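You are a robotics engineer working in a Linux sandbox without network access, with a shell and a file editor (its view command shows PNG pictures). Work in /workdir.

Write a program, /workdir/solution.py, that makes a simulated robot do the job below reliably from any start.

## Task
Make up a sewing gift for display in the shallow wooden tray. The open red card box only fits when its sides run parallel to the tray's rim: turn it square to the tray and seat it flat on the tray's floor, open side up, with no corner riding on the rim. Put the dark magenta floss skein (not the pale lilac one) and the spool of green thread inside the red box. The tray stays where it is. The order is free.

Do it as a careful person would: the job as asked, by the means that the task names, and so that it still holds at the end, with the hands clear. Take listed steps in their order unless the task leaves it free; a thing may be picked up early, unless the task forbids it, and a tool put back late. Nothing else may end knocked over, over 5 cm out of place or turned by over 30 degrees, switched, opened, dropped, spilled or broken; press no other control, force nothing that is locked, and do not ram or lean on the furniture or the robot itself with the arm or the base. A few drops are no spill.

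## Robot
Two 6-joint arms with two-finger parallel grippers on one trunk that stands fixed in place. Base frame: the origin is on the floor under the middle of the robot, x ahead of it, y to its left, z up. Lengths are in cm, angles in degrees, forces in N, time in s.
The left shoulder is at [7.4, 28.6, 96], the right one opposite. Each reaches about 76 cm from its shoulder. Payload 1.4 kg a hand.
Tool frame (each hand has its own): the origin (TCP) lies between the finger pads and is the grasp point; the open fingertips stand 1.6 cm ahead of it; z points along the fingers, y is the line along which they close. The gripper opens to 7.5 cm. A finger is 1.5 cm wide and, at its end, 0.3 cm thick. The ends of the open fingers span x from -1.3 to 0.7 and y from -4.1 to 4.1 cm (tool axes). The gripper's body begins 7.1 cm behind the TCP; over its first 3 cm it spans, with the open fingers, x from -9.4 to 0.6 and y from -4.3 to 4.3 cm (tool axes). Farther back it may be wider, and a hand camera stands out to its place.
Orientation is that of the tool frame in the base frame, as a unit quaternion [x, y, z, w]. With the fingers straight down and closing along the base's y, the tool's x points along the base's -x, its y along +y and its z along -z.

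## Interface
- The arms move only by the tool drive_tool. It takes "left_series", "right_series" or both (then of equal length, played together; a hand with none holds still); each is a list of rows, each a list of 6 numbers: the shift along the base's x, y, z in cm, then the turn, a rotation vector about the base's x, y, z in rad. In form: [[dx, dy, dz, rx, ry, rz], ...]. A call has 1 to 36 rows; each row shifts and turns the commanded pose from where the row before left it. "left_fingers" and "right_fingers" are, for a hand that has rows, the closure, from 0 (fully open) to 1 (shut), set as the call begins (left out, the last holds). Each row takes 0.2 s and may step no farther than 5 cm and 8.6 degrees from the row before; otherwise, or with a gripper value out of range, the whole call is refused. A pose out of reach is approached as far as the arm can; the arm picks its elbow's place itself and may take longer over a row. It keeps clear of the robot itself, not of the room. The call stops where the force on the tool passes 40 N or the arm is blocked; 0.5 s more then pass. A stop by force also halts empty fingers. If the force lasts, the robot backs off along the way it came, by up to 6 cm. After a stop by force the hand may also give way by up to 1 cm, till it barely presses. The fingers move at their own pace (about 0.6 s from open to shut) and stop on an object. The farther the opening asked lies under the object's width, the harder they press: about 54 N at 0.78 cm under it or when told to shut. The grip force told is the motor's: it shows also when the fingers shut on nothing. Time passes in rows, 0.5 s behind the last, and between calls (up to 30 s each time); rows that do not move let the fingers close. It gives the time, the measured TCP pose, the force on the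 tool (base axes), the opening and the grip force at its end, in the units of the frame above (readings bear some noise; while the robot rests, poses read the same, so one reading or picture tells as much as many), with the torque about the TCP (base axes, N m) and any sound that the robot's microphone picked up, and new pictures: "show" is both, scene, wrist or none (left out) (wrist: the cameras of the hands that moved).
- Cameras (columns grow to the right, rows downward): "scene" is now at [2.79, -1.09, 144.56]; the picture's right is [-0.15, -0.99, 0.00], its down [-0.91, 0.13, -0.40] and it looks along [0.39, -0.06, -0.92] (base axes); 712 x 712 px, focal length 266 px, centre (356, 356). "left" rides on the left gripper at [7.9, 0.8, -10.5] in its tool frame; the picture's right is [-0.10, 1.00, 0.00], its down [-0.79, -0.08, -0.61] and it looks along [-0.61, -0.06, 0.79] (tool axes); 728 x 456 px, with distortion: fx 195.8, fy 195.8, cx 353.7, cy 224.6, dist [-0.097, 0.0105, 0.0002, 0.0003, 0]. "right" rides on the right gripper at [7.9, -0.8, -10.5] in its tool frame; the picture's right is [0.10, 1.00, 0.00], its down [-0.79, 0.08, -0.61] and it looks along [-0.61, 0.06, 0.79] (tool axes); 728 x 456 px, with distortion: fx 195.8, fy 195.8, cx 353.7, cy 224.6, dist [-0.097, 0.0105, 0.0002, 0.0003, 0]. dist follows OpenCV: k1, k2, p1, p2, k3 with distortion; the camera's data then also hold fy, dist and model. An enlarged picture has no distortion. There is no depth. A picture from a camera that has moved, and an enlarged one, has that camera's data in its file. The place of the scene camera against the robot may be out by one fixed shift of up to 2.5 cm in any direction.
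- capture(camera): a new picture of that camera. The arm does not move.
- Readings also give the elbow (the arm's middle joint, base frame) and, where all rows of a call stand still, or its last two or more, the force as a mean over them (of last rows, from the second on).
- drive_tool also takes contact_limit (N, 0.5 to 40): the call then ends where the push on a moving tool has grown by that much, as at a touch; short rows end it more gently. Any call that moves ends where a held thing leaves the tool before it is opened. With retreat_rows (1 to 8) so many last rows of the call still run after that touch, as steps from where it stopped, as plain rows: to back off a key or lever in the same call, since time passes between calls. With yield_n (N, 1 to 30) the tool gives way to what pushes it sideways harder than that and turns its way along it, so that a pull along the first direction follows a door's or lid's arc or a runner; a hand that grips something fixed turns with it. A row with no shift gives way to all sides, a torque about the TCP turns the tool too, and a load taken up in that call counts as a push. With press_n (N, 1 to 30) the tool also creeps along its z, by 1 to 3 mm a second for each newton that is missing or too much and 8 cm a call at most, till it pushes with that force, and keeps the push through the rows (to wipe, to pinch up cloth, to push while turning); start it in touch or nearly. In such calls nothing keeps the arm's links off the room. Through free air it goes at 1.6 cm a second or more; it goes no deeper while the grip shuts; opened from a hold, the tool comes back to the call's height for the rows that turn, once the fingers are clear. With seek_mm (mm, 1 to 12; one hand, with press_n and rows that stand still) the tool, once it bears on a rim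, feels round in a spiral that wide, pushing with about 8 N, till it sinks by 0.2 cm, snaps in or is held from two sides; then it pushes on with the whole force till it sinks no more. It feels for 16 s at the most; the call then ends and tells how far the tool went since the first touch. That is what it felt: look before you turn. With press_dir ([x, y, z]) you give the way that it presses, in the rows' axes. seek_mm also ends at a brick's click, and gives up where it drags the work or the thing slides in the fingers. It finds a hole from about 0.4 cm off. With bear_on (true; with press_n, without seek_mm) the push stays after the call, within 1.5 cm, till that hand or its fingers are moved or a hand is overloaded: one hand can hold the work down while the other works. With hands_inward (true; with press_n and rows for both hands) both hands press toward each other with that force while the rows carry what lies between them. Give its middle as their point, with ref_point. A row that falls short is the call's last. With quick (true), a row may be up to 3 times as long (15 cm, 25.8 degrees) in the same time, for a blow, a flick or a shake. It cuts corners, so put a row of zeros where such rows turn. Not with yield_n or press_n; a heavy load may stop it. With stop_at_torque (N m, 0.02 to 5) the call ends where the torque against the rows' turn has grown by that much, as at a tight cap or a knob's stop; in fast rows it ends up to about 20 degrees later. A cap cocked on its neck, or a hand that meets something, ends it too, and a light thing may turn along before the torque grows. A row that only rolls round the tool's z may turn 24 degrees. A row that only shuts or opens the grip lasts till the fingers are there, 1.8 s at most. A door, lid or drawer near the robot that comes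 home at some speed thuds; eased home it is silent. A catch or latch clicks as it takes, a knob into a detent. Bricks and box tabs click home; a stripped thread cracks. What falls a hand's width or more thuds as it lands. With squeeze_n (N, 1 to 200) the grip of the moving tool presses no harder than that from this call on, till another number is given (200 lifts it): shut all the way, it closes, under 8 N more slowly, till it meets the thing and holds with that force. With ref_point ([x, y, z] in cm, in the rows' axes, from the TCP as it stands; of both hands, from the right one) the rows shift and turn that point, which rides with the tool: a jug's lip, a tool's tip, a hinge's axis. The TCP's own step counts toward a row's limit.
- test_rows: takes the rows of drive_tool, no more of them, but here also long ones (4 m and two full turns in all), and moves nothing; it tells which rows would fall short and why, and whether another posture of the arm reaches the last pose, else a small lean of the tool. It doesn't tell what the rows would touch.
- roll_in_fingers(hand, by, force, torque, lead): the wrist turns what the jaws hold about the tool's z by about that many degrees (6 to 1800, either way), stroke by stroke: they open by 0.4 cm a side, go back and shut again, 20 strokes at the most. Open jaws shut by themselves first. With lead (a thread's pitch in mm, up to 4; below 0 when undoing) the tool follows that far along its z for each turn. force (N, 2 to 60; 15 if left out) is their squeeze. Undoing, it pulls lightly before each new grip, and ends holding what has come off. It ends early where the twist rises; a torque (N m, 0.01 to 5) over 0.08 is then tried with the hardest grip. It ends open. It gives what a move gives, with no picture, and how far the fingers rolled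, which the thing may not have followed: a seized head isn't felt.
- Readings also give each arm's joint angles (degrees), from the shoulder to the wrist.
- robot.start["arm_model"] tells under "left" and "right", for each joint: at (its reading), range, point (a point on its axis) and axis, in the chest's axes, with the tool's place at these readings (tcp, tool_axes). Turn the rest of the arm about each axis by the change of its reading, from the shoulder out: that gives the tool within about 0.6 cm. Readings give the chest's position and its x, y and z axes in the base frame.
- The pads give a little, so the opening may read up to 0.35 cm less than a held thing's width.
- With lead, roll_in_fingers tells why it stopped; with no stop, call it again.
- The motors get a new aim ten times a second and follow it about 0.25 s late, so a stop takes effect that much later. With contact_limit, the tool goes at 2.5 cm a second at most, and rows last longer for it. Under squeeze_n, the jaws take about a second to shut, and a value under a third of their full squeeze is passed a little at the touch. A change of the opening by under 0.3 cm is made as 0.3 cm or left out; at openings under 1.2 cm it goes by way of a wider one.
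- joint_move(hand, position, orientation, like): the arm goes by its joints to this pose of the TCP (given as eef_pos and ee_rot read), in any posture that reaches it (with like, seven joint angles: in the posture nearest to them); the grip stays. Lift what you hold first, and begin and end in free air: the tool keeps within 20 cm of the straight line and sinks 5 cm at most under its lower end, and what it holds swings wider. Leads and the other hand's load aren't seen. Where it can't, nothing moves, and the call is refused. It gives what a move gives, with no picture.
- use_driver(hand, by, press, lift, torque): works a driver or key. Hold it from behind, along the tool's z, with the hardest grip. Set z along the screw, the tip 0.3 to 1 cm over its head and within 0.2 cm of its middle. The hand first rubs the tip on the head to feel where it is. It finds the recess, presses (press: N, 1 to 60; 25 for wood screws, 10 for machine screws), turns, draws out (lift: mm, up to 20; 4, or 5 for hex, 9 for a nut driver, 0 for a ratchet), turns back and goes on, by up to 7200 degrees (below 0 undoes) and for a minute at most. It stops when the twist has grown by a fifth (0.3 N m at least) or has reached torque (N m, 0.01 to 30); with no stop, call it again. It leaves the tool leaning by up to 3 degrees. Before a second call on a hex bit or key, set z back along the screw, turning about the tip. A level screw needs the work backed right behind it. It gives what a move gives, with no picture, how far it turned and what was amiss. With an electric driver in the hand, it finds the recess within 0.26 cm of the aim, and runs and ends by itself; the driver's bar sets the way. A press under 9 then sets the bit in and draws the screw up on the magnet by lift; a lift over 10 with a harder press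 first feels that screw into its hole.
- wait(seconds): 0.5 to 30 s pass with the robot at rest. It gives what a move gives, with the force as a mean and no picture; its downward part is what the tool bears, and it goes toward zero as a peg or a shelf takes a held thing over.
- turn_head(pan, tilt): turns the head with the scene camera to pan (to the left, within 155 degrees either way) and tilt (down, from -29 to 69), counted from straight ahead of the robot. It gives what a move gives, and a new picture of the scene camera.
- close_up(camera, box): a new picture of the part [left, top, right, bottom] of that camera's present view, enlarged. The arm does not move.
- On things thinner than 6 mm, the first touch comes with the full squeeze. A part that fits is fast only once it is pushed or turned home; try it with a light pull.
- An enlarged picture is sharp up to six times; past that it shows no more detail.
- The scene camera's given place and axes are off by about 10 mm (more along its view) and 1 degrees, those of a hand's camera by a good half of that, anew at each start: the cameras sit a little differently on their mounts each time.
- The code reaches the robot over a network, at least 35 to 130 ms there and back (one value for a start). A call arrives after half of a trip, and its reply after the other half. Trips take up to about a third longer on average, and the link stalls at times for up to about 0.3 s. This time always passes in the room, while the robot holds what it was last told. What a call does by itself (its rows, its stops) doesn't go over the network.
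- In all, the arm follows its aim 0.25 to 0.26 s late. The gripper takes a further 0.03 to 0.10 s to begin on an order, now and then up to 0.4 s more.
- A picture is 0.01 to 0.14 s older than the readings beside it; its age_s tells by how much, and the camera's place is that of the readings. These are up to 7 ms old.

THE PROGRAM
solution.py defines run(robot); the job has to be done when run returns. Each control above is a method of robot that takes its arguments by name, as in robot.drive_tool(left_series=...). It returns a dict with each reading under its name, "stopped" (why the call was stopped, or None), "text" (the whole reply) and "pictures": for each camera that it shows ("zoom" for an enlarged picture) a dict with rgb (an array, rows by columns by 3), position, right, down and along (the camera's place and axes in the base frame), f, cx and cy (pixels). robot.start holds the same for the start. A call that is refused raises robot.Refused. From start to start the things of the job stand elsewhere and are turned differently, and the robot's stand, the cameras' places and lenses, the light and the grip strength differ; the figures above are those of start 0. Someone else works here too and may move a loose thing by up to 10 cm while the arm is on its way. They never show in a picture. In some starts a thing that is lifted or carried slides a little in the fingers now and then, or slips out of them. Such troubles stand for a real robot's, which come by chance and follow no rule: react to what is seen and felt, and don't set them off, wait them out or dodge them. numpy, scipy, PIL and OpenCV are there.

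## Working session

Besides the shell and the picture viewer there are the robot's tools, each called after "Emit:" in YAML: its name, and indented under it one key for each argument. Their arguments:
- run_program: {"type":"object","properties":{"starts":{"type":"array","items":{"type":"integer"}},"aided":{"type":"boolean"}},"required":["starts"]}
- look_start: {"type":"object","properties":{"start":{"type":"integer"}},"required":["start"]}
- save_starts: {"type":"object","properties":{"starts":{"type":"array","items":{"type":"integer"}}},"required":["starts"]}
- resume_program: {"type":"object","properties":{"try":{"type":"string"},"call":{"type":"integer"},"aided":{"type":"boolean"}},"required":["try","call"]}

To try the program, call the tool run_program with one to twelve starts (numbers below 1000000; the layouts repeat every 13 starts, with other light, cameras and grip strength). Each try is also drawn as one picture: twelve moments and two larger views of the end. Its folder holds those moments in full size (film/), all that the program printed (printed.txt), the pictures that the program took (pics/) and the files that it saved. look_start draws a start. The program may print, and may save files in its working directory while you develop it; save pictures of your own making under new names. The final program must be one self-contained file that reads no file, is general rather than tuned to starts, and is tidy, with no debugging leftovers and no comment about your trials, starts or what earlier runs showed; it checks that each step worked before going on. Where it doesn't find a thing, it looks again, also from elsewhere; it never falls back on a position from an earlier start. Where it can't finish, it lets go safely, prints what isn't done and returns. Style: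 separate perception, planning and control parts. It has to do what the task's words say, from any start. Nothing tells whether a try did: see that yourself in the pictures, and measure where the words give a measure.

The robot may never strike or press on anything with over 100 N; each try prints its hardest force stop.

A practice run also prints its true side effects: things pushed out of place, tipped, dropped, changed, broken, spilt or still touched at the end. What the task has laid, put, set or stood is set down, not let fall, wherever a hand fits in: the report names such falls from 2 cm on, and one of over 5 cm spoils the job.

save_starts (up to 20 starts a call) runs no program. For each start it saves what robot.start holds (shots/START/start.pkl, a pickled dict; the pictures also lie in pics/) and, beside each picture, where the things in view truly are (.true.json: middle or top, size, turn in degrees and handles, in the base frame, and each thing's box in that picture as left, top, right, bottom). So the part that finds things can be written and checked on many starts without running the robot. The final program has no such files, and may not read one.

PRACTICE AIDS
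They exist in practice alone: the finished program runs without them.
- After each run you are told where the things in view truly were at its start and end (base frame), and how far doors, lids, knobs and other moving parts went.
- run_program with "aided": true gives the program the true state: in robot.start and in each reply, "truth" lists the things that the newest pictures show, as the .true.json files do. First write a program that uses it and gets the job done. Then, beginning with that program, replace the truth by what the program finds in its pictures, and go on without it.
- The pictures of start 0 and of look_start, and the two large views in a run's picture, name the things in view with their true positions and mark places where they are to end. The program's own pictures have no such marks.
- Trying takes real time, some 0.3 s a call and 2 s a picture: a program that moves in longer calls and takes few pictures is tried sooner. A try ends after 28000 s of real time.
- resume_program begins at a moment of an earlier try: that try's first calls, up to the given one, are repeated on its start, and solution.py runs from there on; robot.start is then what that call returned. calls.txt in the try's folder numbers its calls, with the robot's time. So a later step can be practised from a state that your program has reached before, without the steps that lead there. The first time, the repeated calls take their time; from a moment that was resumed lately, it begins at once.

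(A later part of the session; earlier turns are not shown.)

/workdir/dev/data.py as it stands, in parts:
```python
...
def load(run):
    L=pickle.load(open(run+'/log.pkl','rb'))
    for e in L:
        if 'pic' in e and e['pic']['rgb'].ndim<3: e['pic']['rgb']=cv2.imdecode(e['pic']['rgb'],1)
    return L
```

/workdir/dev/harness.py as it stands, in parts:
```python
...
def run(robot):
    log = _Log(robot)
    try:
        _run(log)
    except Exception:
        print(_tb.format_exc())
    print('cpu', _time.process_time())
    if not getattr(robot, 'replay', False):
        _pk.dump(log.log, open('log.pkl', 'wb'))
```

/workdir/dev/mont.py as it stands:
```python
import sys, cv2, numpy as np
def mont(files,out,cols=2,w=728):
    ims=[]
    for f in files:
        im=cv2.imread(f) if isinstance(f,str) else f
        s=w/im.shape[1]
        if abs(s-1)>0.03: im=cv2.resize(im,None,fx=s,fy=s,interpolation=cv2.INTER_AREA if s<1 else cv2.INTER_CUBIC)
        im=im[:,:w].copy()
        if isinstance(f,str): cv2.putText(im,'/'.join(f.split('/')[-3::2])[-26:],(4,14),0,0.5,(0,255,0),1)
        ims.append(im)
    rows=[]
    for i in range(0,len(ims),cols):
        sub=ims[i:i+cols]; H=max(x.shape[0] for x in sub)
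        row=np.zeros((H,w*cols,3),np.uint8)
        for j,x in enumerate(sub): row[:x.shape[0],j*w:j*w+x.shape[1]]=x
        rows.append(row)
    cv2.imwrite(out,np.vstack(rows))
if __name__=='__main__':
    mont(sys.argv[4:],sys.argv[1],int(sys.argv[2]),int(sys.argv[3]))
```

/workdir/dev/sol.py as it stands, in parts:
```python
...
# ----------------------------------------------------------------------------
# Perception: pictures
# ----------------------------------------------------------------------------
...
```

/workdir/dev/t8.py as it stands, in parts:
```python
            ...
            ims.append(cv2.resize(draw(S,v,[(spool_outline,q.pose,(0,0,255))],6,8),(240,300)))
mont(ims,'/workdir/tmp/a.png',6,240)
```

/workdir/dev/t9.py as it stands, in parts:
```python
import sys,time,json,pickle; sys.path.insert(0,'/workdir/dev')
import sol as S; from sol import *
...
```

View /workdir/runs/006_start0/film.png

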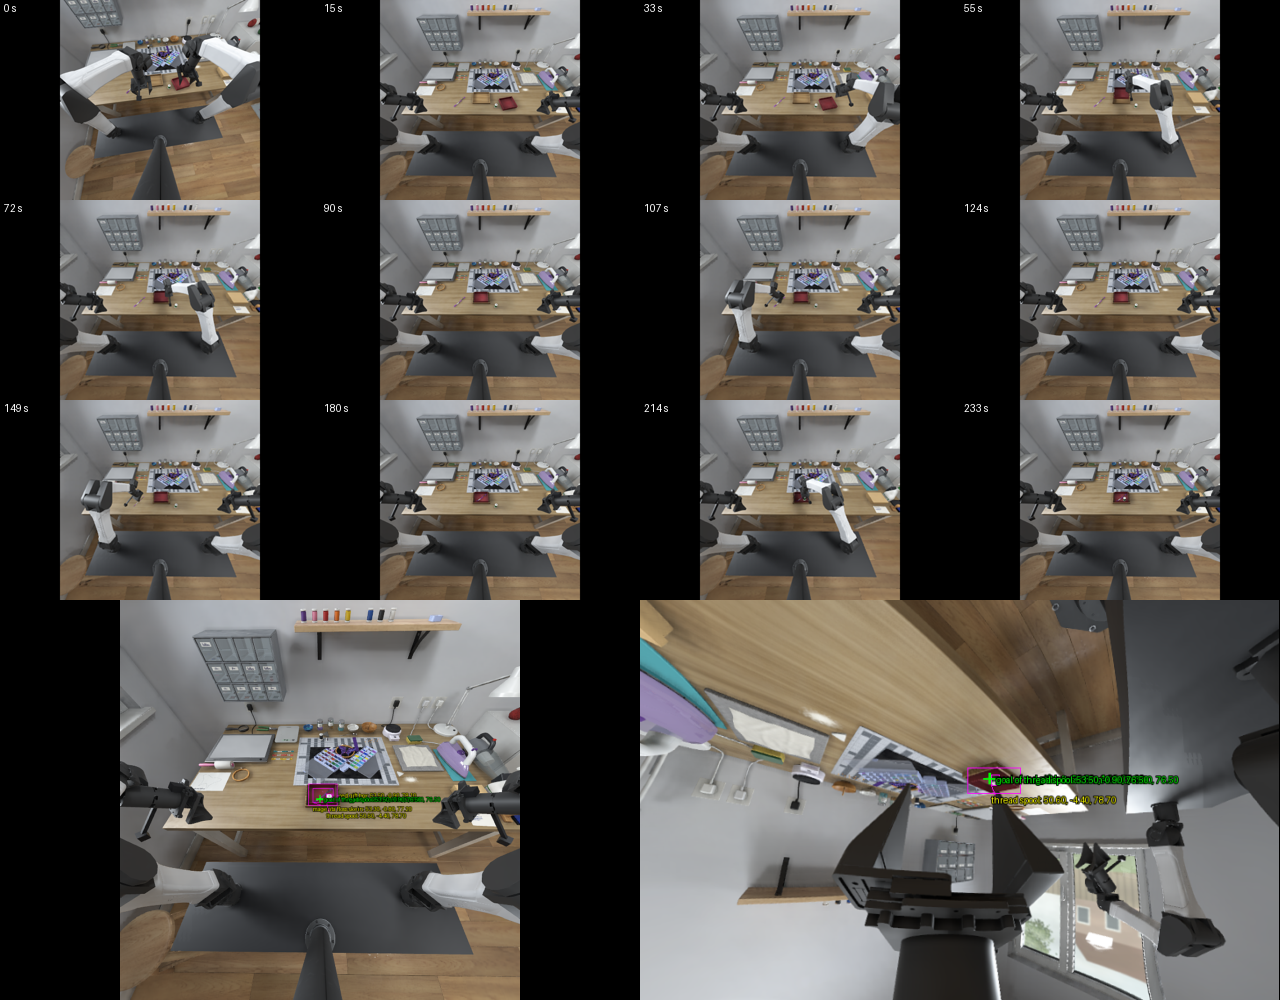

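```bash
cd /workdir; head -190 runs/006_start0/printed.txt | cut -c1-190 | sed 's/^ *//'
```

```text
#1 t4 l d[11.38 37.78 -6.69] r[0.1 0.5 0.2] -> [37.97 43.94 92.18] F[-4.1 -2.5 -0.4] w7.51 
#2 close_up red g[45.9, -28.7, 77.7] y-78.0 t0 magen[48.7, 22.9, 76.7] y6.0 t1 threa[42.7, -16.0, 78.1] y58.0 t0 floss[53.5, -1.0, 77.1] y-90.0 t0
left camera [ 0.4  -0.16 -1.21]
#3 t8 l d[-7.97 -0.94  5.82] r[-12.  -31.8 -40.1] -> [29.78 43.02 97.49] F[-0.3 -1.1 -0.9] w7.51 
#4 t10 r d[  6.69 -20.21  -6.61] r[-0.5 -0.2  0. ] -> [ 37.88 -43.68  92.  ] F[-4.   2.2 -1. ] w7.51 
#5 close_up red g[45.9, -28.7, 77.7] y-78.0 t0 magen[48.7, 22.9, 76.7] y6.0 t1 threa[42.7, -16.0, 78.1] y58.0 t0
right camera [ 1.11 -0.39 -1.01]
#6 t14 r d[-7.88  0.68  6.  ] r[ 11.8 -32.4  40.3] -> [ 30.03 -43.28  97.76] F[ 0.3  2.3 -1.7] w7.51 
#7 turn_head red g[45.9, -28.7, 77.7] y-78.0 t0 magen[48.7, 22.9, 76.7] y6.0 t1 threa[42.7, -16.0, 78.1] y58.0 t0
#8 close_up red g[45.9, -28.7, 77.7] y-78.0 t0 magen[48.7, 22.9, 76.7] y6.0 t1 threa[42.7, -16.0, 78.1] y58.0 t0
#9 close_up red g[45.9, -28.7, 77.7] y-78.0 t0 magen[48.7, 22.9, 76.7] y6.0 t1 threa[42.7, -16.0, 78.1] y58.0 t0
#10 close_up red g[45.9, -28.7, 77.7] y-78.0 t0 magen[48.7, 22.9, 76.7] y6.0 t1 threa[42.7, -16.0, 78.1] y58.0 t0
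scene 77.33238668757926 {'tray': array([55.31, -1.62, 77.33,  0.  ,  0.  , 89.53]), 'box': array([ 47.35, -29.33,  77.44,   0.  ,  -0.07, -78.32]), 'skein': array([ 50.75,  22.45,  77.33,   
#11 capture red g[45.9, -28.7, 77.7] y-78.0 t0 magen[48.7, 22.9, 76.7] y6.0 t1 threa[42.7, -16.0, 78.1] y58.0 t0
right errors [ 1.15 -0.71  1.54] [ 2.43 -1.9   0.41]
plan box 0.18386901176185239 [   7.43   -0.55    2.81 -113.44  113.44   25.15]
#12 t27 r d[ 23.52  34.95 -10.86] r[ -2.4  11.3 -39. ] -> [53.68 -8.46 87.58] F[-8.1 -3.9 -0.4] w7.51 
#13 capture red g[45.9, -28.7, 77.7] y-78.0 t0 magen[48.7, 22.9, 76.7] y6.0 t1 threa[42.7, -16.0, 78.1] y58.0 t0 floss[53.5, -1.0, 77.1] y-90.0 t0
#14 t28 r d[-0.73 -0.27 -3.59] r[-2.6 -0.3  0.2] -> [53.11 -8.47 84.36] F[-0.9 -1.1  1.2] w7.51 
#15 capture red g[45.9, -28.7, 77.7] y-78.0 t0 magen[48.7, 22.9, 76.7] y6.0 t1 threa[42.7, -16.0, 78.1] y58.0 t0 floss[53.5, -1.0, 77.1] y-90.0 t0
#16 t30 r d[0. 0. 4.] r[0. 0. 0.] -> [52.48 -8.79 86.4 ] F[ 0.5 -0.1 -2.5] w7.51 
#17 t32 r d[ -6.01 -27.35   0.77] r[-0.6 -1.8 12. ] -> [ 47.1  -35.98  87.96] F[ 2.7  1.  -0.6] w3.60 
#18 capture red g[45.9, -28.7, 77.7] y-78.0 t0 magen[48.7, 22.9, 76.7] y6.0 t1 threa[42.7, -16.0, 78.1] y58.0 t0 floss[53.5, -1.0, 77.1] y-90.0 t0
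#19 t36 r d[-0.43 -0.04 -5.1 ] r[ 0.5  3.  -0.1] -> [ 46.66 -35.93  83.78] F[-0.3  0.6  1.2] w3.60 
#20 t37 r d[ 0.01 -0.09 -0.92] r[-0.3  0.8 -0.4] -> [ 46.47 -36.02  82.59] F[-1.4  1.   0.6] w3.60 
#21 t38 r d[ 0.2  -0.    0.27] r[-0.1 -0.5 -0.2] -> [ 46.56 -36.09  82.63] F[-8.2  2.5  0.4] w3.60 
#22 capture red g[45.9, -28.7, 77.7] y-78.0 t0 magen[48.7, 22.9, 76.7] y6.0 t1 threa[42.7, -16.0, 78.1] y58.0 t0 floss[53.5, -1.0, 77.1] y-90.0 t0
#23 t41 r d[ 0.24  0.06 -3.68] r[-0.1 -0.2  0.1] -> [ 47.16 -36.06  79.33] F[-0.4 -0.6  1.6] w3.60 
#24 t42 r d[-0.36  0.03 -0.38] r[-0.1  0.5  0.1] -> [ 46.83 -36.08  78.91] F[ 0.2 -0.8  0.7] w3.60 
#25 capture red g[45.9, -28.7, 77.7] y-78.0 t0 magen[48.7, 22.9, 76.7] y6.0 t1 threa[42.7, -16.0, 78.1] y58.0 t0 floss[53.5, -1.0, 77.1] y-90.0 t0
#26 t44 r d[-0.17  0.19  0.01] r[0.2 0.2 0.3] -> [ 46.61 -35.95  78.8 ] F[-2.2 -0.7  0.9] w3.60 
#27 t45 r d[0. 0. 0.] r[0. 0. 0.] -> [ 46.62 -35.93  78.8 ] F[-1.8  0.5  1.4] w0.03 
#28 t49 r d[0.   0.   5.58] r[ 0. -0. -0.] -> [ 46.02 -35.81  83.27] F[ 0.  -0.8 -2.3] w0.03 
#29 t50 r d[ 0.6  -0.12  1.11] r[-0.3 -1.5 -0.1] -> [ 46.62 -36.02  84.45] F[ 1.5 -1.  -3. ] w0.03 
#30 capture red g[45.9, -28.7, 83.3] y-78.0 t0 magen[48.7, 22.9, 76.7] y6.0 t1 threa[42.7, -16.0, 78.1] y58.0 t0 floss[53.5, -1.0, 77.1] y-90.0 t0
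#31 t55 r d[ 7.1  27.49  0.19] r[ -0.7  -1.6 -12.2] -> [53.89 -8.62 85.7 ] F[-5.4 -4.3 -1.2] w0.03 
#32 capture red g[54.6, -1.1, 84.4] y-90.0 t1 magen[48.7, 22.9, 76.7] y6.0 t1 threa[42.7, -16.0, 78.1] y58.0 t0 floss[53.5, -1.0, 77.1] y-90.0 t0
in seat [ 0.42  1.14  6.4   1.27 -0.11  0.46] tray 58 0.77 [55.33 -1.64 77.33 89.56] held [-0.13  0.01  0.   -0.11 -0.28 -0.2 ]
aim (9.0, 1.0, 2.8) [0.   0.72 3.82 9.   0.   0.  ]
#33 t57 r d[-0.84  0.42 -2.72] r[ 0.1 -7.7 -0.4] -> [52.93 -8.34 81.78] F[ 5.3  2.5 -1.7] w0.03 
#34 t59 r d[0.12 0.14 1.2 ] r[ 0.7 -1.5  0.1] -> [53.2  -8.2  83.07] F[ 4.1  2.3 -1.2] w0.03 
#35 t60 r d[-0.15  0.   -0.09] r[-0.   0.1  0.1] -> [53.13 -8.18 83.02] F[ 2.6  1.  -0.3] w0.03 
#36 capture red g[54.1, -0.7, 81.9] y-90.0 t9 magen[48.7, 22.9, 76.7] y6.0 t1 threa[42.7, -16.0, 78.1] y58.0 t0 floss[53.5, -1.0, 77.1] y-90.0 t0
in seat [-0.03  0.83  3.88  9.19 -0.07 -0.17] tray 64 0.93 [55.29 -1.64 77.33 89.62] held [-0.12  0.03 -0.04 -0.02 -0.38 -0.23]
aim (9.0, 0.8, 0.7) [0.   0.71 1.72 9.   0.   0.  ]
#37 t62 r d[-0.09 -0.04 -2.16] r[0.1 0.2 0.2] -> [53.27 -7.97 82.13] F[-3.8 -2.8  2. ] w0.03 
#38 t63 r d[-0.23 -0.25 -1.27] r[-0.6  1.4  0.1] -> [52.9  -8.28 80.53] F[-0.7 -0.7  1.7] w0.03 
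#39 t64 r d[0.14 0.06 0.33] r[ 0.2 -0.3 -0.2] -> [52.95 -8.2  80.68] F[-4.8 -3.5 -0.2] w0.03 
#40 capture red g[53.8, -0.6, 79.5] y-90.0 t9 magen[48.7, 22.9, 76.7] y6.0 t1 threa[42.7, -16.0, 78.1] y58.0 t0 floss[53.5, -1.0, 77.1] y-90.0 t0
in seat [-0.03  0.58  1.64  9.68 -0.67 -0.29] tray 47 0.77 [55.36 -1.7  77.34 89.48] held [-0.17  0.02 -0.22  0.62 -1.43  0.06]
aim (9.0, 0.0, 0.7) [ 0.   -0.09  1.72  9.    0.    0.  ]
#41 t66 r d[-0.59 -0.06  0.  ] r[0.7 0.7 0.3] -> [52.41 -8.36 80.15] F[ 5.3  2.2 -2.4] w0.03 
#42 t67 r d[-0.05  0.1   0.53] r[ 0.2 -0.2  0.3] -> [52.22 -8.31 80.41] F[ 5.8  2.8 -2.3] w0.03 
#43 t68 r d[0.14 0.05 0.27] r[ 0.3 -0.1 -0.1] -> [52.16 -8.41 80.49] F[-1.  -0.9 -1.7] w0.03 
#44 capture red g[53.0, -0.8, 79.3] y-90.0 t8 magen[48.7, 22.9, 76.7] y6.0 t1 threa[42.7, -16.0, 78.1] y58.0 t0 floss[53.4, -1.0, 77.1] y-90.0 t0
in seat [ 0.07 -0.38  1.34  7.43 -0.01  0.28] tray 39 0.85 [55.35 -1.76 77.34 89.56] held [-0.09  0.03 -0.08  0.18 -0.27 -0.09]
aim (6, -0.05, 0.6) [ 0.   -0.15  1.28  6.    0.    0.  ]
#45 t70 r d[ 0.26  0.07 -0.04] r[ 0.   1.4 -0.3] -> [52.51 -8.14 81.29] F[-3.1 -1.8 -0.2] w0.03 
#46 t71 r d[-0.09 -0.2  -0.84] r[-0.4  1.2 -0.3] -> [52.44 -8.15 80.83] F[-5.1 -3.1  0.5] w0.03 
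#47 t72 r d[-0.02 -0.19 -0.38] r[-0.3  0.   0. ] -> [52.53 -8.28 80.71] F[ 0.  -0.5  1.8] w0.03 
#48 capture red g[53.3, -0.5, 79.6] y-90.0 t6 magen[48.7, 22.9, 76.7] y6.0 t1 threa[42.7, -16.0, 78.1] y58.0 t0 floss[53.4, -1.0, 77.1] y-90.0 t0
in seat [-0.2  -0.06  1.59  6.1   0.3  -0.04] tray 48 0.87 [55.37 -1.89 77.34 89.46] held [-0.08  0.03 -0.1   0.27 -0.23 -0.12]
aim (3, -0.05, 0.5) [ 0.   -0.19  0.84  3.    0.    0.  ]
#49 t74 r d[ 0.02 -0.19 -0.67] r[-0.3  3.1  0. ] -> [52.5  -8.49 79.79] F[-4.5 -1.  -0.5] w0.03 
#50 t75 r d[0.05 0.02 0.25] r[ 0.2 -0.1 -0. ] -> [52.52 -8.57 79.8 ] F[0.4 1.8 0.2] w0.03 
#51 t76 r d[0.03 0.1  0.24] r[ 0.2 -0.3  0.2] -> [52.51 -8.54 79.81] F[ 1.5  0.8 -1.2] w0.03 
#52 capture red g[53.2, -0.9, 78.5] y-90.0 t3 magen[48.7, 22.9, 76.7] y6.0 t1 threa[42.7, -16.0, 78.1] y58.0 t0 floss[53.4, -1.0, 77.1] y-90.0 t0
in seat [ 0.15 -0.26  0.55  2.95 -0.08 -0.11] tray 43 0.81 [55.44 -1.86 77.36 89.57] held [-0.1  -0.01 -0.06  0.22 -0.35 -0.14]
#53 t78 r d[ 0.31  0.15 -0.5 ] r[0.1 2.9 0.1] -> [53.   -8.24 79.74] F[-5.9 -2.6  0.4] w0.03 
#54 t79 r d[-0.18 -0.15 -0.5 ] r[-0.3  0.6 -0.1] -> [52.91 -8.27 79.48] F[-5.5 -2.1  0.9] w0.03 
#55 t81 r d[-0.09 -0.12 -0.5 ] r[-0.2  0.1 -0.1] -> [52.89 -8.34 79.46] F[3.  1.9 3.1] w0.03 
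#56 capture red g[53.5, -0.6, 78.2] y-90.0 t1 magen[48.7, 22.9, 76.7] y6.0 t1 threa[42.7, -16.0, 78.1] y58.0 t0 floss[53.4, -1.0, 77.1] y-90.0 t0
in seat [-0.12 -0.02  0.25  0.05  0.42  0.12] tray 46 0.79 [55.43 -1.88 77.37 89.54] held [-0.14  0.01 -0.07  0.2  -0.27 -0.16]
#57 t83 r d[0. 0. 0.] r[0. 0. 0.] -> [52.87 -8.37 79.35] F[-0.4 -0.1  1.5] w1.26 
#58 t86 r d[0. 0. 8.] r[ 0. -0. -0.] -> [52.56 -8.65 85.41] F[ 0.7  0.4 -1.4] w1.26 
#59 t90 r d[-22.56 -34.35  12.59] r[  6.5 -11.2  39.4] -> [ 30.17 -42.82  99.05] F[-2.3  1.5 -2. ] w7.51 
#60 capture red g[53.6, -0.6, 78.1] y-90.0 t0 magen[48.7, 22.9, 76.7] y6.0 t1 threa[42.7, -16.0, 78.1] y58.0 t0
#61 close_up red g[53.6, -0.6, 78.1] y-90.0 t0 magen[48.7, 22.9, 76.7] y6.0 t1 threa[42.7, -16.0, 78.1] y58.0 t0
#62 close_up red g[53.6, -0.6, 78.1] y-90.0 t0 magen[48.7, 22.9, 76.7] y6.0 t1 threa[42.7, -16.0, 78.1] y58.0 t0
scene 77.52467196601505 {'tray': array([55.13, -1.65, 77.52,  0.  ,  0.  , 89.73]), 'box': array([55.1 , -1.23, 78.05,  0.09,  0.03, 89.78]), 'skein': array([ 50.59,  22.38,  77.52,   0.  , 
#63 capture red g[53.6, -0.6, 78.1] y-90.0 t0 magen[48.7, 22.9, 76.7] y6.0 t1 threa[42.7, -16.0, 78.1] y58.0 t0
left errors [ 1.61 -1.26  1.42] [ 2.01 -0.72 -3.27]
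plan skein 0.43175149207435937 [ -0.55  -0.     1.31  -0.   155.    -0.  ]
#64 t95 l d[ 18.77 -19.02 -12.08] r[ 9.6  4.7 -0.6] -> [48.55 24.2  85.98] F[-6.   1.1 -0.3] w3.81 
#65 capture red g[53.6, -0.6, 78.1] y-90.0 t0 magen[48.7, 22.9, 76.7] y6.0 t1 threa[42.7, -16.0, 78.1] y58.0 t0 floss[53.4, -1.0, 77.1] y-90.0 t0
#66 t98 l d[-0.32 -1.5  -4.57] r[ 0.   0.9 -0.2] -> [48.67 22.59 81.79] F[-1.2  1.   2.5] w3.81 
#67 t99 l d[-0.44  0.11 -0.38] r[-0.2  0.8  0.1] -> [48.3  22.66 81.3 ] F[ 1.  -0.3  1.3] w3.81 
#68 capture red g[53.6, -0.6, 78.1] y-90.0 t0 magen[48.7, 22.9, 76.7] y6.0 t1 threa[42.7, -16.0, 78.1] y58.0 t0 floss[53.4, -1.0, 77.1] y-90.0 t0
#69 t101 l d[-0.16  0.25 -1.89] r[-0.2  0.1  0.1] -> [48.17 22.88 79.5 ] F[ 0.5 -0.6  1.7] w3.81 
#70 capture red g[53.6, -0.6, 78.1] y-90.0 t0 magen[48.7, 22.9, 76.7] y6.0 t1 threa[42.7, -16.0, 78.1] y58.0 t0 floss[53.4, -1.0, 77.1] y-90.0 t0
#71 t103 l d[-0.01  0.29 -1.39] r[ 0.2 -0.4  0.1] -> [48.26 23.01 78.11] F[ 1.3 -1.   0.5] w3.81 
#72 t104 l d[-0.1   0.16 -0.5 ] r[ 0.1  0.1 -0.1] -> [48.27 23.1  78.04] F[2.6 0.  5.9] w3.81 
#73 t106 l d[-0.11  0.07 -0.5 ] r[ 0.5  0.1 -0.2] -> [48.27 23.09 78.  ] F[0.2 0.4 8.6] w3.81 
#74 t107 l d[-0.11  0.08 -0.5 ] r[0.6 0.1 0. ] -> [48.26 23.05 77.97] F[ 1.5 -0.4  9.1] w3.81 
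#75 t110 l d[0. 0. 0.] r[0. 0. 0.] -> [47.95 22.66 77.92] F[-1.2 -0.1 10.5] w0.48 
#76 t114 l d[0.   0.   5.44] r[-0.  0. -0.] -> [47.14 23.47 80.79] F[ 0.6 -0.1 -2.9] w0.27 
#77 t116 l d[ 0.81 -0.81  2.57] r[-2.3 -1.7 -0.5] -> [47.98 22.8  83.11] F[ 0.8 -0.6 -2.4] w0.24 
#78 capture red g[53.6, -0.6, 78.1] y-90.0 t0 magen[48.5, 23.0, 81.3] y6.0 t37 threa[42.7, -16.0, 78.1] y58.0 t0 floss[53.4, -1.0, 77.1] y-90.0 t0
TROUBLE the skein is not in the hand as it should be
#79 t118 l d[0. 0. 0.] r[0. 0. 0.] -> [48.19 22.79 83.43] F[ 3.1 -0.2 -1.5] w2.65 
#80 t121 l d[0. 0. 8.] r[ 0.  0. -0.] -> [48.14 22.76 91.19] F[ 0.3 -0.2 -1.9] w2.65 
#81 t124 l d[-18.14  20.24   6.81] r[-8.7 -5.9  1.7] -> [30.02 42.79 98.67] F[-0.4 -2.  -1.9] w7.51 
#82 capture red g[53.6, -0.6, 78.1] y-90.0 t0 magen[48.4, 22.6, 76.7] y10.0 t1 threa[42.7, -16.0, 78.1] y58.0 t0
#83 close_up red g[53.6, -0.6, 78.1] y-90.0 t0 magen[48.4, 22.6, 76.7] y10.0 t1 threa[42.7, -16.0, 78.1] y58.0 t0
#84 close_up red g[53.6, -0.6, 78.1] y-90.0 t0 magen[48.4, 22.6, 76.7] y10.0 t1 threa[42.7, -16.0, 78.1] y58.0 t0
scene 77.52786800486244 {'tray': array([55.13, -1.65, 77.53,  0.  ,  0.  , 89.73]), 'box': array([55.1 , -1.23, 78.05,  0.1 ,  0.03, 89.78]), 'skein': array([ 50.32,  22.07,  77.53,   0.  , 
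#85 capture red g[53.6, -0.6, 78.1] y-90.0 t0 magen[48.4, 22.6, 76.7] y10.0 t1 threa[42.7, -16.0, 78.1] y58.0 t0
left errors [ 1.73 -1.01  1.58] [ 2.31 -0.46 -3.29]
plan skein 0.4403246158212055 [ -0.55  -0.     1.31  -0.   155.     0.  ]
#86 t128 l d[ 18.12 -19.4  -13.41] r[9.4 6.2 3.5] -> [48.22 23.61 85.75] F[-4.1  0.3  0. ] w3.81 
#87 capture red g[53.6, -0.6, 78.1] y-90.0 t0 magen[48.4, 22.6, 76.7] y10.0 t1 threa[42.7, -16.0, 78.1] y58.0 t0 floss[53.4, -1.0, 77.1] y-90.0 t0
#88 t132 l d[-0.35 -1.34 -4.49] r[ 0.3  0.7 -0.5] -> [48.22 22.37 81.46] F[-5.6  2.   1.7] w3.81 
#89 t133 l d[-0.35 -0.1  -0.2 ] r[ 0.2  0.4 -0. ] -> [47.83 22.2  81.03] F[2.1 0.6 1.5] w3.81 
#90 t134 l d[0.04 0.07 0.23] r[0.2 0.2 0.1] -> [47.7  22.31 81.01] F[-3.5  0.1  0.9] w3.81 
#91 capture red g[53.6, -0.6, 78.1] y-90.0 t0 magen[48.4, 22.6, 76.7] y10.0 t1 threa[42.7, -16.0, 78.1] y58.0 t0 floss[53.4, -1.0, 77.1] y-90.0 t0
#92 t135 l d[ 0.17  0.16 -1.75] r[-0.1 -0.4  0.2] -> [48.14 22.28 79.63] F[0.3 1.1 1.7] w3.81 
#93 t137 l d[-0.27  0.19 -0.37] r[-0.1  0.1 -0.2] -> [47.81 22.43 79.24] F[-0.3 -0.3  2.5] w3.81 
#94 capture red g[53.6, -0.6, 78.1] y-90.0 t0 magen[48.4, 22.6, 76.7] y10.0 t1 threa[42.7, -16.0, 78.1] y58.0 t0 floss[53.4, -1.0, 77.1] y-90.0 t0
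#95 t138 l d[ 0.08  0.24 -1.28] r[ 0.  -0.   0.1] -> [47.91 22.68 78.11] F[0.8 0.8 4. ] w3.81 
#96 t140 l d[-0.02 -0.01 -0.5 ] r[0.  0.2 0.1] -> [47.9  22.66 78.08] F[-0.4  0.   5.6] w3.81 
#97 t141 l d[-0.01  0.01 -0.5 ] r[0.  0.2 0.1] -> [47.9  22.66 78.02] F[-4.3  0.9  6.9] w3.81 
#98 t142 l d[-0.01  0.01 -0.5 ] r[0.  0.2 0.1] -> [47.91 22.72 77.99] F[-4.7  1.8 10.7] w3.81 
#99 t146 l d[0. 0. 0.] r[0. 0. 0.] -> [47.91 22.32 77.93] F[-7.2  1.1 10.9] w0.41 
#100 t149 l d[0.   0.   5.44] r[ 0.  0. -0.] -> [47.3  22.77 80.87] F[ 2.5  0.1 -1.4] w0.27 
#101 t151 l d[ 0.61 -0.45  2.5 ] r[-1.3 -1.9 -0.2] -> [47.94 22.57 83.21] F[ 1.4  0.8 -2. ] w0.27 
#102 capture red g[53.6, -0.6, 78.1] y-90.0 t0 magen[48.4, 22.8, 81.7] y6.0 t36 threa[42.7, -16.0, 78.1] y58.0 t0 floss[53.4, -1.0, 77.1] y-90.0 t0
#103 t155 l d[  5.17 -22.55   0.16] r[  6.6  -6.3 -15.3] -> [53.6  -0.15 84.56] F[-6.3  4.7 -0.9] w0.27 
#104 capture red g[53.6, -0.6, 78.1] y-90.0 t0 magen[54.5, 0.6, 82.9] y-8.0 t28 threa[42.7, -16.0, 78.1] y58.0 t0 floss[53.4, -1.0, 77.1] y-90.0 t0
held [ 0.52 -0.17  0.5  -1.13  0.6   0.76] off [-0.31  1.91  4.56  2.15  0.4  -1.1 ]
#105 t157 l d[-0.61 -0.87 -0.62] r[-1.8  1.3  1. ] -> [53.19 -0.95 84.31] F[-0.6  1.6  0.9] w0.27 
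#106 t158 l d[-0.2  -0.07 -0.37] r[-0.7  0.6  0. ] -> [52.72 -0.95 83.57] F[-6.6  5.  -0.4] w0.27 
#107 t159 l d[ 0.27 -0.07  0.37] r[-0.3 -0.6  0. ] -> [52.87 -1.03 83.76] F[-4.1  3.4 -0.4] w0.27 
#108 capture red g[53.6, -0.6, 78.1] y-90.0 t0 magen[53.7, -0.3, 82.0] y-8.0 t31 threa[42.7, -16.0, 78.1] y58.0 t0 floss[53.4, -1.0, 77.1] y-90.0 t0
held [ 0.52 -0.12  0.5  -1.15  0.6   0.72] off [-0.09  0.6   3.95  0.08  0.37  0.23]
#109 t161 l d[ 0.12  0.   -2.19] r[-0.3 -0.1 -0.3] -> [53.25 -1.24 82.27] F[-1.5  0.5  1.2] w0.27 
#110 t162 l d[-0.26  0.21 -0.7 ] r[ 0.6  0.6 -0.1] -> [52.9  -1.18 81.38] F[ 1.  -0.2  1.6] w0.27 
#111 t164 l d[0.09 0.15 0.19] r[ 0.3 -0.   0.1] -> [52.83 -0.98 81.34] F[-3.7  3.2 -0.2] w0.27 
#112 t165 l d[ 0.16 -0.05 -0.87] r[-0.1 -0.2  0.1] -> [52.75 -0.98 80.47] F[-3.8  2.1  0.3] w0.27 
#113 t166 l d[ 0.24 -0.05 -0.5 ] r[-0.4 -0.7  0.1] -> [53.25 -1.13 80.22] F[-1.  -1.3  1.1] w0.27 
#114 t168 l d[-0.26  0.1  -0.5 ] r[0.3 0.5 0. ] -> [52.89 -0.94 79.49] F[-4.9  1.8  1. ] w0.27 
#115 t169 l d[ 0.1  -0.09 -0.5 ] r[ 0.1 -0.   0.1] -> [52.93 -0.96 79.23] F[-6.1  4.   1.7] w0.27 
#116 t170 l d[ 0.06 -0.07 -0.5 ] r[-0.   0.   0.1] -> [52.94 -0.96 79.17] F[-6.8  4.4  2.7] w0.27 
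down [-0.09 -0.11 -0.59 -0.1   0.07 -0.1 ]
#117 t172 l d[0. 0. 0.] r[0. 0. 0.] -> [53.39 -1.07 79.24] F[-3.4  1.9  1.4] w2.55 
#118 t175 l d[0. 0. 8.] r[0. 0. 0.] -> [52.91 -0.68 84.58] F[-0.9  0.5 -2.5] w2.55 
#119 t180 l d[-22.91  43.68  13.42] r[-13.1   0.1  10.6] -> [30.09 42.76 99.31] F[-0.6 -2.3 -2.1] w7.45 
#120 capture red g[53.5, -0.9, 78.1] y-90.0 t0 magen[53.3, -0.8, 77.2] y-3.0 t1 threa[42.7, -16.0, 78.1] y58.0 t0
#121 close_up red g[53.5, -0.9, 78.1] y-90.0 t0 magen[53.3, -0.8, 77.2] y-3.0 t1 threa[42.7, -16.0, 78.1] y58.0 t0
#122 close_up red g[53.5, -0.9, 78.1] y-90.0 t0 magen[53.3, -0.8, 77.2] y-3.0 t1 threa[42.7, -16.0, 78.1] y58.0 t0
scene 77.47819006011377 {'tray': array([55.2 , -1.63, 77.48,  0.  ,  0.  , 89.72]), 'box': array([55.08, -1.54, 77.99,  0.05,  0.06, 89.93]), 'skein': array([ 56.13,  -2.09,  77.48,   0.  , 
#123 capture red g[53.5, -0.9, 78.1] y-90.0 t0 magen[53.3, -0.8, 77.2] y-3.0 t1 threa[42.7, -16.0, 78.1] y58.0 t0
right errors [ 1.86 -0.86  1.35] [ 1.7  -2.18 -0.08]
plan spool 0.0006632002733101108 [ -0.42  -0.11   2.55 -20.9  158.76   3.69]
#124 t185 r d[ 11.8   26.99 -12.4 ] r[ -7.6  16.  -24. ] -> [ 42.   -16.1   86.85] F[-7.1 -1.4 -2.5] w5.98 
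#125 capture red g[53.5, -0.9, 78.1] y-90.0 t0 magen[53.3, -0.8, 77.2] y-3.0 t1 threa[42.7, -16.0, 78.1] y58.0 t0 floss[53.5, -1.0, 77.1] y-90.0 t0
#126 t188 r d[ 0.54 -0.7  -4.25] r[-0.8 -0.4 -0.3] -> [ 42.87 -16.29  83.  ] F[0.3 0.7 1.8] w5.98 
#127 t189 r d[-0.33 -0.51 -0.4 ] r[-0.2  0.5 -0. ] -> [ 42.36 -16.98  82.39] F[1.  0.8 0.8] w5.98 
#128 t190 r d[0.18 0.18 0.21] r[ 0.2 -0.1 -0.1] -> [ 42.28 -16.96  82.41] F[-1.9  0.2  1.2] w5.98 
#129 capture red g[53.5, -0.9, 78.1] y-90.0 t0 magen[53.3, -0.8, 77.2] y-3.0 t1 threa[42.7, -16.0, 78.1] y58.0 t0 floss[53.5, -1.0, 77.1] y-90.0 t0
#130 t193 r d[ 0.23  0.33 -3.82] r[ 0.2 -1.3  0.2] -> [ 42.93 -16.61  78.98] F[0.2 0.  2.2] w5.98 
#131 t194 r d[-0.42 -0.02 -0.39] r[-0.3  0.5  0.1] -> [ 42.53 -16.66  78.5 ] F[-0.4 -0.7  2.1] w5.98 
#132 capture red g[53.5, -0.9, 78.1] y-90.0 t0 magen[53.3, -0.8, 77.2] y-3.0 t1 threa[42.7, -16.0, 78.1] y58.0 t0 floss[53.5, -1.0, 77.1] y-90.0 t0
#133 t195 r d[-0.17  0.44  0.09] r[ 0.4 -0.9 -0. ] -> [ 42.25 -16.13  78.34] F[1.  0.1 0.6] w5.98 
#134 t196 r d[ 0.11 -0.09  0.25] r[ 0.1 -0.7 -0.2] -> [ 42.   -16.31  78.07] F[ 1.1 -0.1 -0.4] w5.98 
#135 t198 r d[0.36 0.09 0.52] r[ 0.1 -0.3  0.2] -> [ 42.22 -16.32  78.49] F[ 2.  -0.8 -2.2] w5.98 
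#136 t201 r d[0. 0. 0.] r[0. 0. 0.] -> [ 42.29 -16.31  78.69] F[ 1.   1.2 -0.1] w2.58 
#137 t205 r d[0.   0.   5.48] r[-0. -0.  0.] -> [ 42.29 -16.42  83.78] F[ 0.4  0.4 -2.6] w2.58 
#138 t206 r d[0.   0.11 0.39] r[ 0.2 -0.6  0. ] -> [ 42.42 -16.26  84.34] F[ 1.7  0.2 -2.3] w2.58 
#139 capture red g[53.5, -0.9, 78.1] y-90.0 t0 magen[53.3, -0.8, 77.2] y-3.0 t1 threa[42.8, -16.0, 83.8] y58.0 t0 floss[53.5, -1.0, 77.1] y-90.0 t0
#140 t209 r d[ 7.69 11.94 -0.17] r[ 1.4  5.5 -0.2] -> [50.19 -4.37 85.14] F[-5.4 -2.8 -0.6] w2.58 
#141 capture red g[53.5, -0.9, 78.1] y-90.0 t0 magen[53.3, -0.8, 77.2] y-3.0 t1 threa[50.5, -4.2, 84.4] y58.0 t4 floss[53.5, -1.0, 77.1] y-90.0 t0
held [-0.1  -0.02  0.07  1.43 -2.44 -0.71] off [-0.28  0.47  5.63  3.12  0.02 -0.81]
#142 t210 r d[ 0.27 -0.34 -1.42] r[-3.1 -0.   0.8] -> [50.49 -4.59 83.9 ] F[-4.2 -3.2 -0.5] w2.58 
#143 t212 r d[-0.03 -0.12 -0.18] r[-0.5 -0.1  0.6] -> [50.57 -4.65 83.81] F[-6.9 -4.6  0.2] w2.58 
#144 capture red g[53.5, -0.9, 78.1] y-90.0 t0 magen[53.3, -0.8, 77.2] y-3.0 t1 threa[50.9, -4.4, 83.0] y59.0 t4 floss[53.5, -1.0, 77.1] y-90.0 t0
held [-0.03 -0.04 -0.02  1.49 -3.19 -0.74] off [ 0.13 -0.07  4.38  1.03 -0.86  0.23]
#145 t214 r d[-0.1   0.11 -2.57] r[-1.   0.9 -0.2] -> [50.32 -4.59 80.91] F[-9.5 -5.2  0.6] w2.58 
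#146 t215 r d[0.15 0.05 0.33] r[ 0.4 -0.7 -0.3] -> [50.5  -4.49 80.97] F[0.9 0.6 0.4] w2.58 
#147 t216 r d[-0.03 -0.05  0.27] r[ 0.2 -0.2 -0.3] -> [50.44 -4.52 80.72] F[ 4.   2.3 -0.3] w2.58 
#148 t217 r d[ 0.03 -0.02 -0.58] r[ 0.1 -0.3  0. ] -> [50.35 -4.55 80.15] F[ 4.7  3.  -0.4] w2.58 
#149 t219 r d[ 0.12  0.01 -0.5 ] r[ 0.1 -0.1  0. ] -> [50.52 -4.47 80.17] F[3.2 1.8 0.4] w2.58 
#150 t220 r d[-0.05 -0.07 -0.5 ] r[-0.   0.3  0. ] -> [50.63 -4.43 80.  ] F[-1.6 -0.2  0.7] w2.58 
#151 t221 r d[-0.16 -0.11 -0.5 ] r[-0.2  0.6  0. ] -> [50.62 -4.58 79.6 ] F[0.9 1.2 0.1] w2.58 
#152 t223 r d[-0.15  0.04 -0.5 ] r[-0.2  0.2  0.1] -> [50.55 -4.47 79.58] F[6.2 4.5 3.7] w2.58 
down [ 0.09  0.07  0.14  0.15 -0.17  0.  ]
#153 t225 r d[0. 0. 0.] r[0. 0. 0.] -> [50.52 -4.48 79.33] F[0.6 0.1 2. ] w4.18 
#154 t228 r d[0. 0. 8.] r[-0.  0.  0.] -> [50.22 -4.76 85.94] F[-0.4 -1.  -2.2] w4.18 
#155 t232 r d[-20.22 -38.24  12.06] r[ 10.7 -17.8  24.1] -> [ 29.85 -42.54  98.51] F[-0.3  3.3 -1.7] w7.48 
#156 capture red g[53.5, -0.9, 78.1] y-90.0 t0 magen[53.3, -0.8, 77.2] y-3.0 t1 threa[50.6, -4.4, 78.7] y58.0 t0
#157 close_up red g[53.5, -0.9, 78.1] y-90.0 t0 magen[53.3, -0.8, 77.2] y-3.0 t1 threa[50.6, -4.4, 78.7] y58.0 t0
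```

```bash
cd /workdir; cat > dev/show.py <<'E'
import sys,pickle,cv2,numpy as np; sys.path.insert(0,'/workdir/dev')
from mont import mont
L=pickle.load(open(sys.argv[1]+'/log.pkl','rb')); ims=[]
cols=int(sys.argv[2]); w=int(sys.argv[3])
for n in sys.argv[4:]:
    n,*crop=n.split(':')
    for k,p in L[int(n)][2]['pictures'].items():
        im=cv2.imdecode(p['rgb'],1)[:,:,::-1].copy()
        if crop: a,b,c,d=map(int,crop[0].split(',')); im=im[b:d,a:c].copy()
        im=cv2.resize(im,None,fx=w/im.shape[1],fy=w/im.shape[1],interpolation=cv2.INTER_CUBIC)
        cv2.putText(im,n,(4,16),0,0.6,(0,255,0),1); ims.append(im)
mont(ims,'/workdir/tmp/a.png',cols,w)
E
python3 dev/show.py runs/006_start0 3 480 68:200,0,520,300 70:200,0,520,300 78:200,0,520,300 102:200,0,520,300 108:200,0,520,300 144:200,0,520,300 44 157 141
```

```text
Traceback (most recent call last):
  File "/workdir/dev/show.py", line 3, in <module>
    L=pickle.load(open(sys.argv[1]+'/log.pkl','rb')); ims=[]
                  ~~~~^^^^^^^^^^^^^^^^^^^^^^^^^^^^^
FileNotFoundError: [Errno 2] No such file or directory: 'runs/006_start0/log.pkl'
```

View /workdir/tmp/a.png

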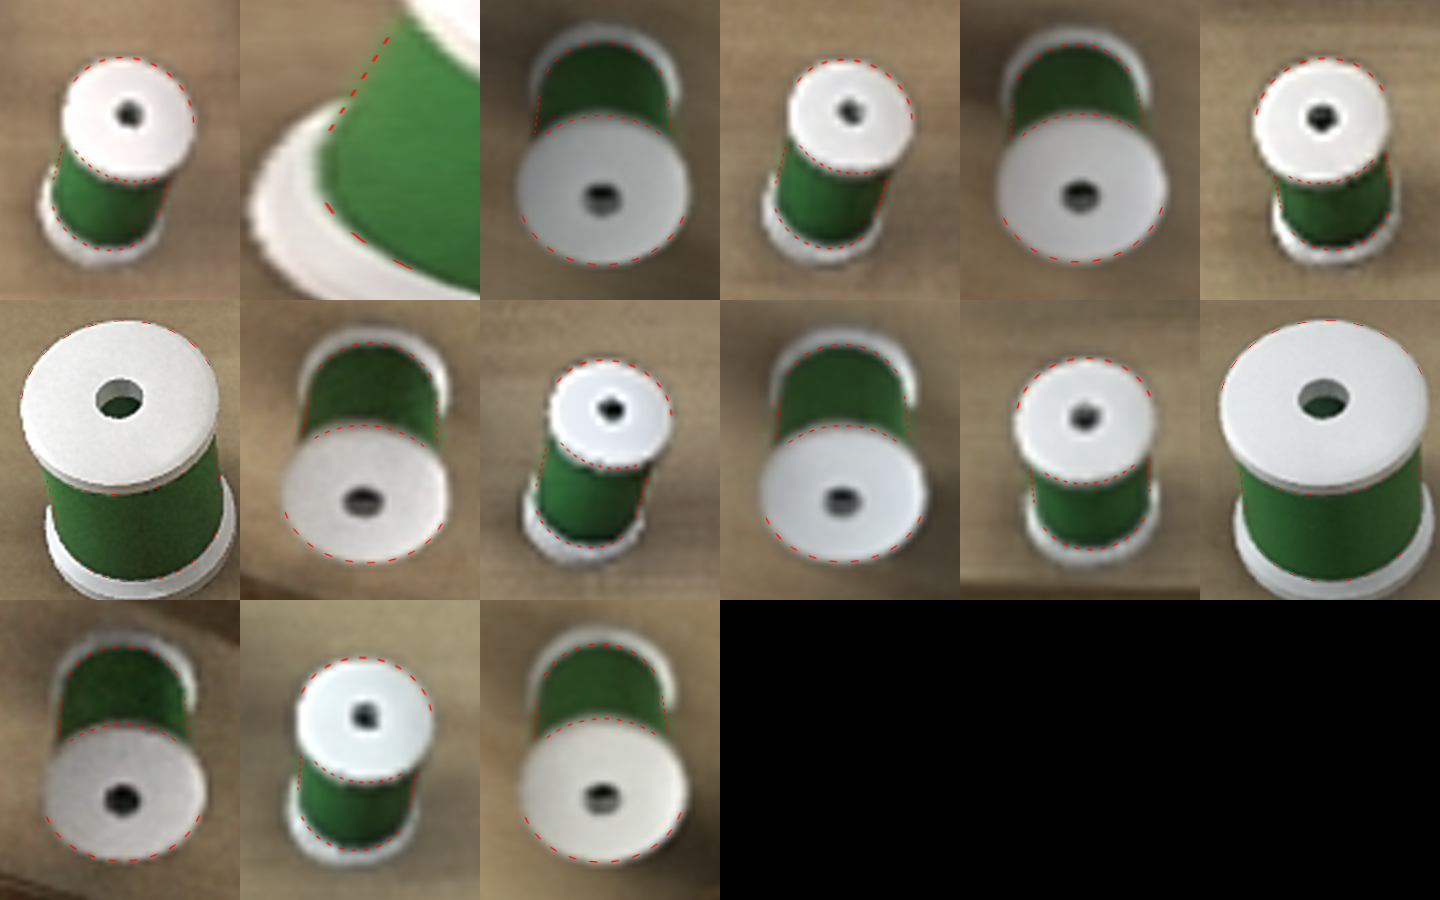

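```bash
cd /workdir; sed -i "s/if not getattr(robot, 'replay', False):/if type(robot).__name__ != 'Replay':/" dev/harness.py; ls runs/006_start0 runs/006_start0/pics | head -90 | tr '\n' ' '; sed -n '1,5p;68,72p' runs/006_start0/calls.txt | cut -c1-200
```

```text
runs/006_start0: calls.txt film film.png pics printed.txt solution.py  runs/006_start0/pics: 000_left.json 000_left.png 000_right.json 000_right.png 000_scene.json 000_scene.png 002_zoom.json 002_zoom.png 006_zoom.json 006_zoom.png 009_scene.json 009_scene.png 010_zoom.json 010_zoom.png 011_zoom.json 011_zoom.png 012_zoom.json 012_zoom.png 014_right.json 014_right.png 017_right.json 017_right.png 019_right.json 019_right.png 023_right.json 023_right.png 028_right.json 028_right.png 031_right.json 031_right.png 038_right.json 038_right.png 041_right.json 041_right.png 045_right.json 045_right.png 050_right.json 050_right.png 055_right.json 055_right.png 060_right.json 060_right.png 064_right.json 064_right.png 069_right.json 069_right.png 074_scene.json 074_scene.png 075_zoom.json 075_zoom.png 076_zoom.json 076_zoom.png 077_left.json 077_left.png 080_left.json 080_left.png 083_left.json 083_left.png 086_left.json 086_left.png 096_left.json 096_left.png 101_scene.json 101_scene.png 102_zoom.json 102_zoom.png 103_zoom.json 103_zoom.png 104_left.json 104_left.png 106_left.json 106_left.png 111_left.json 111_left.png 114_left.json 114_left.png 124_left.json 124_left.png 126_left.json 126_left.png 131_left.json 1 3.7 s drive_tool
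2 3.7 s close_up
3 7.6 s drive_tool
4 10.0 s drive_tool
5 10.1 s close_up
68 99.5 s capture
69 101.2 s drive_tool
70 101.3 s capture
71 102.8 s drive_tool
72 104.1 s drive_tool
```

```bash
cd /workdir; python3 - <<'E'
import sys,cv2,glob; sys.path.insert(0,'dev')
from mont import mont
fs=sorted(glob.glob('runs/006_start0/pics/*.png'))
d='runs/006_start0/pics/'
def c(f,box=None):
    im=cv2.imread(d+f)
    return im if box is None else im[box[1]:box[3],box[0]:box[2]]
b=(200,0,520,300)
z=[f for f in fs if 'zoom' in f]
mont([c('083_left.png',b),c('086_left.png',b),c('096_left.png',b),c('124_left.png',b),c('131_left.png',b),cv2.imread(z[-2]),c('055_right.png'),c('069_right.png')],'tmp/a.png',3,480)
E
```

```text
(no output)
```

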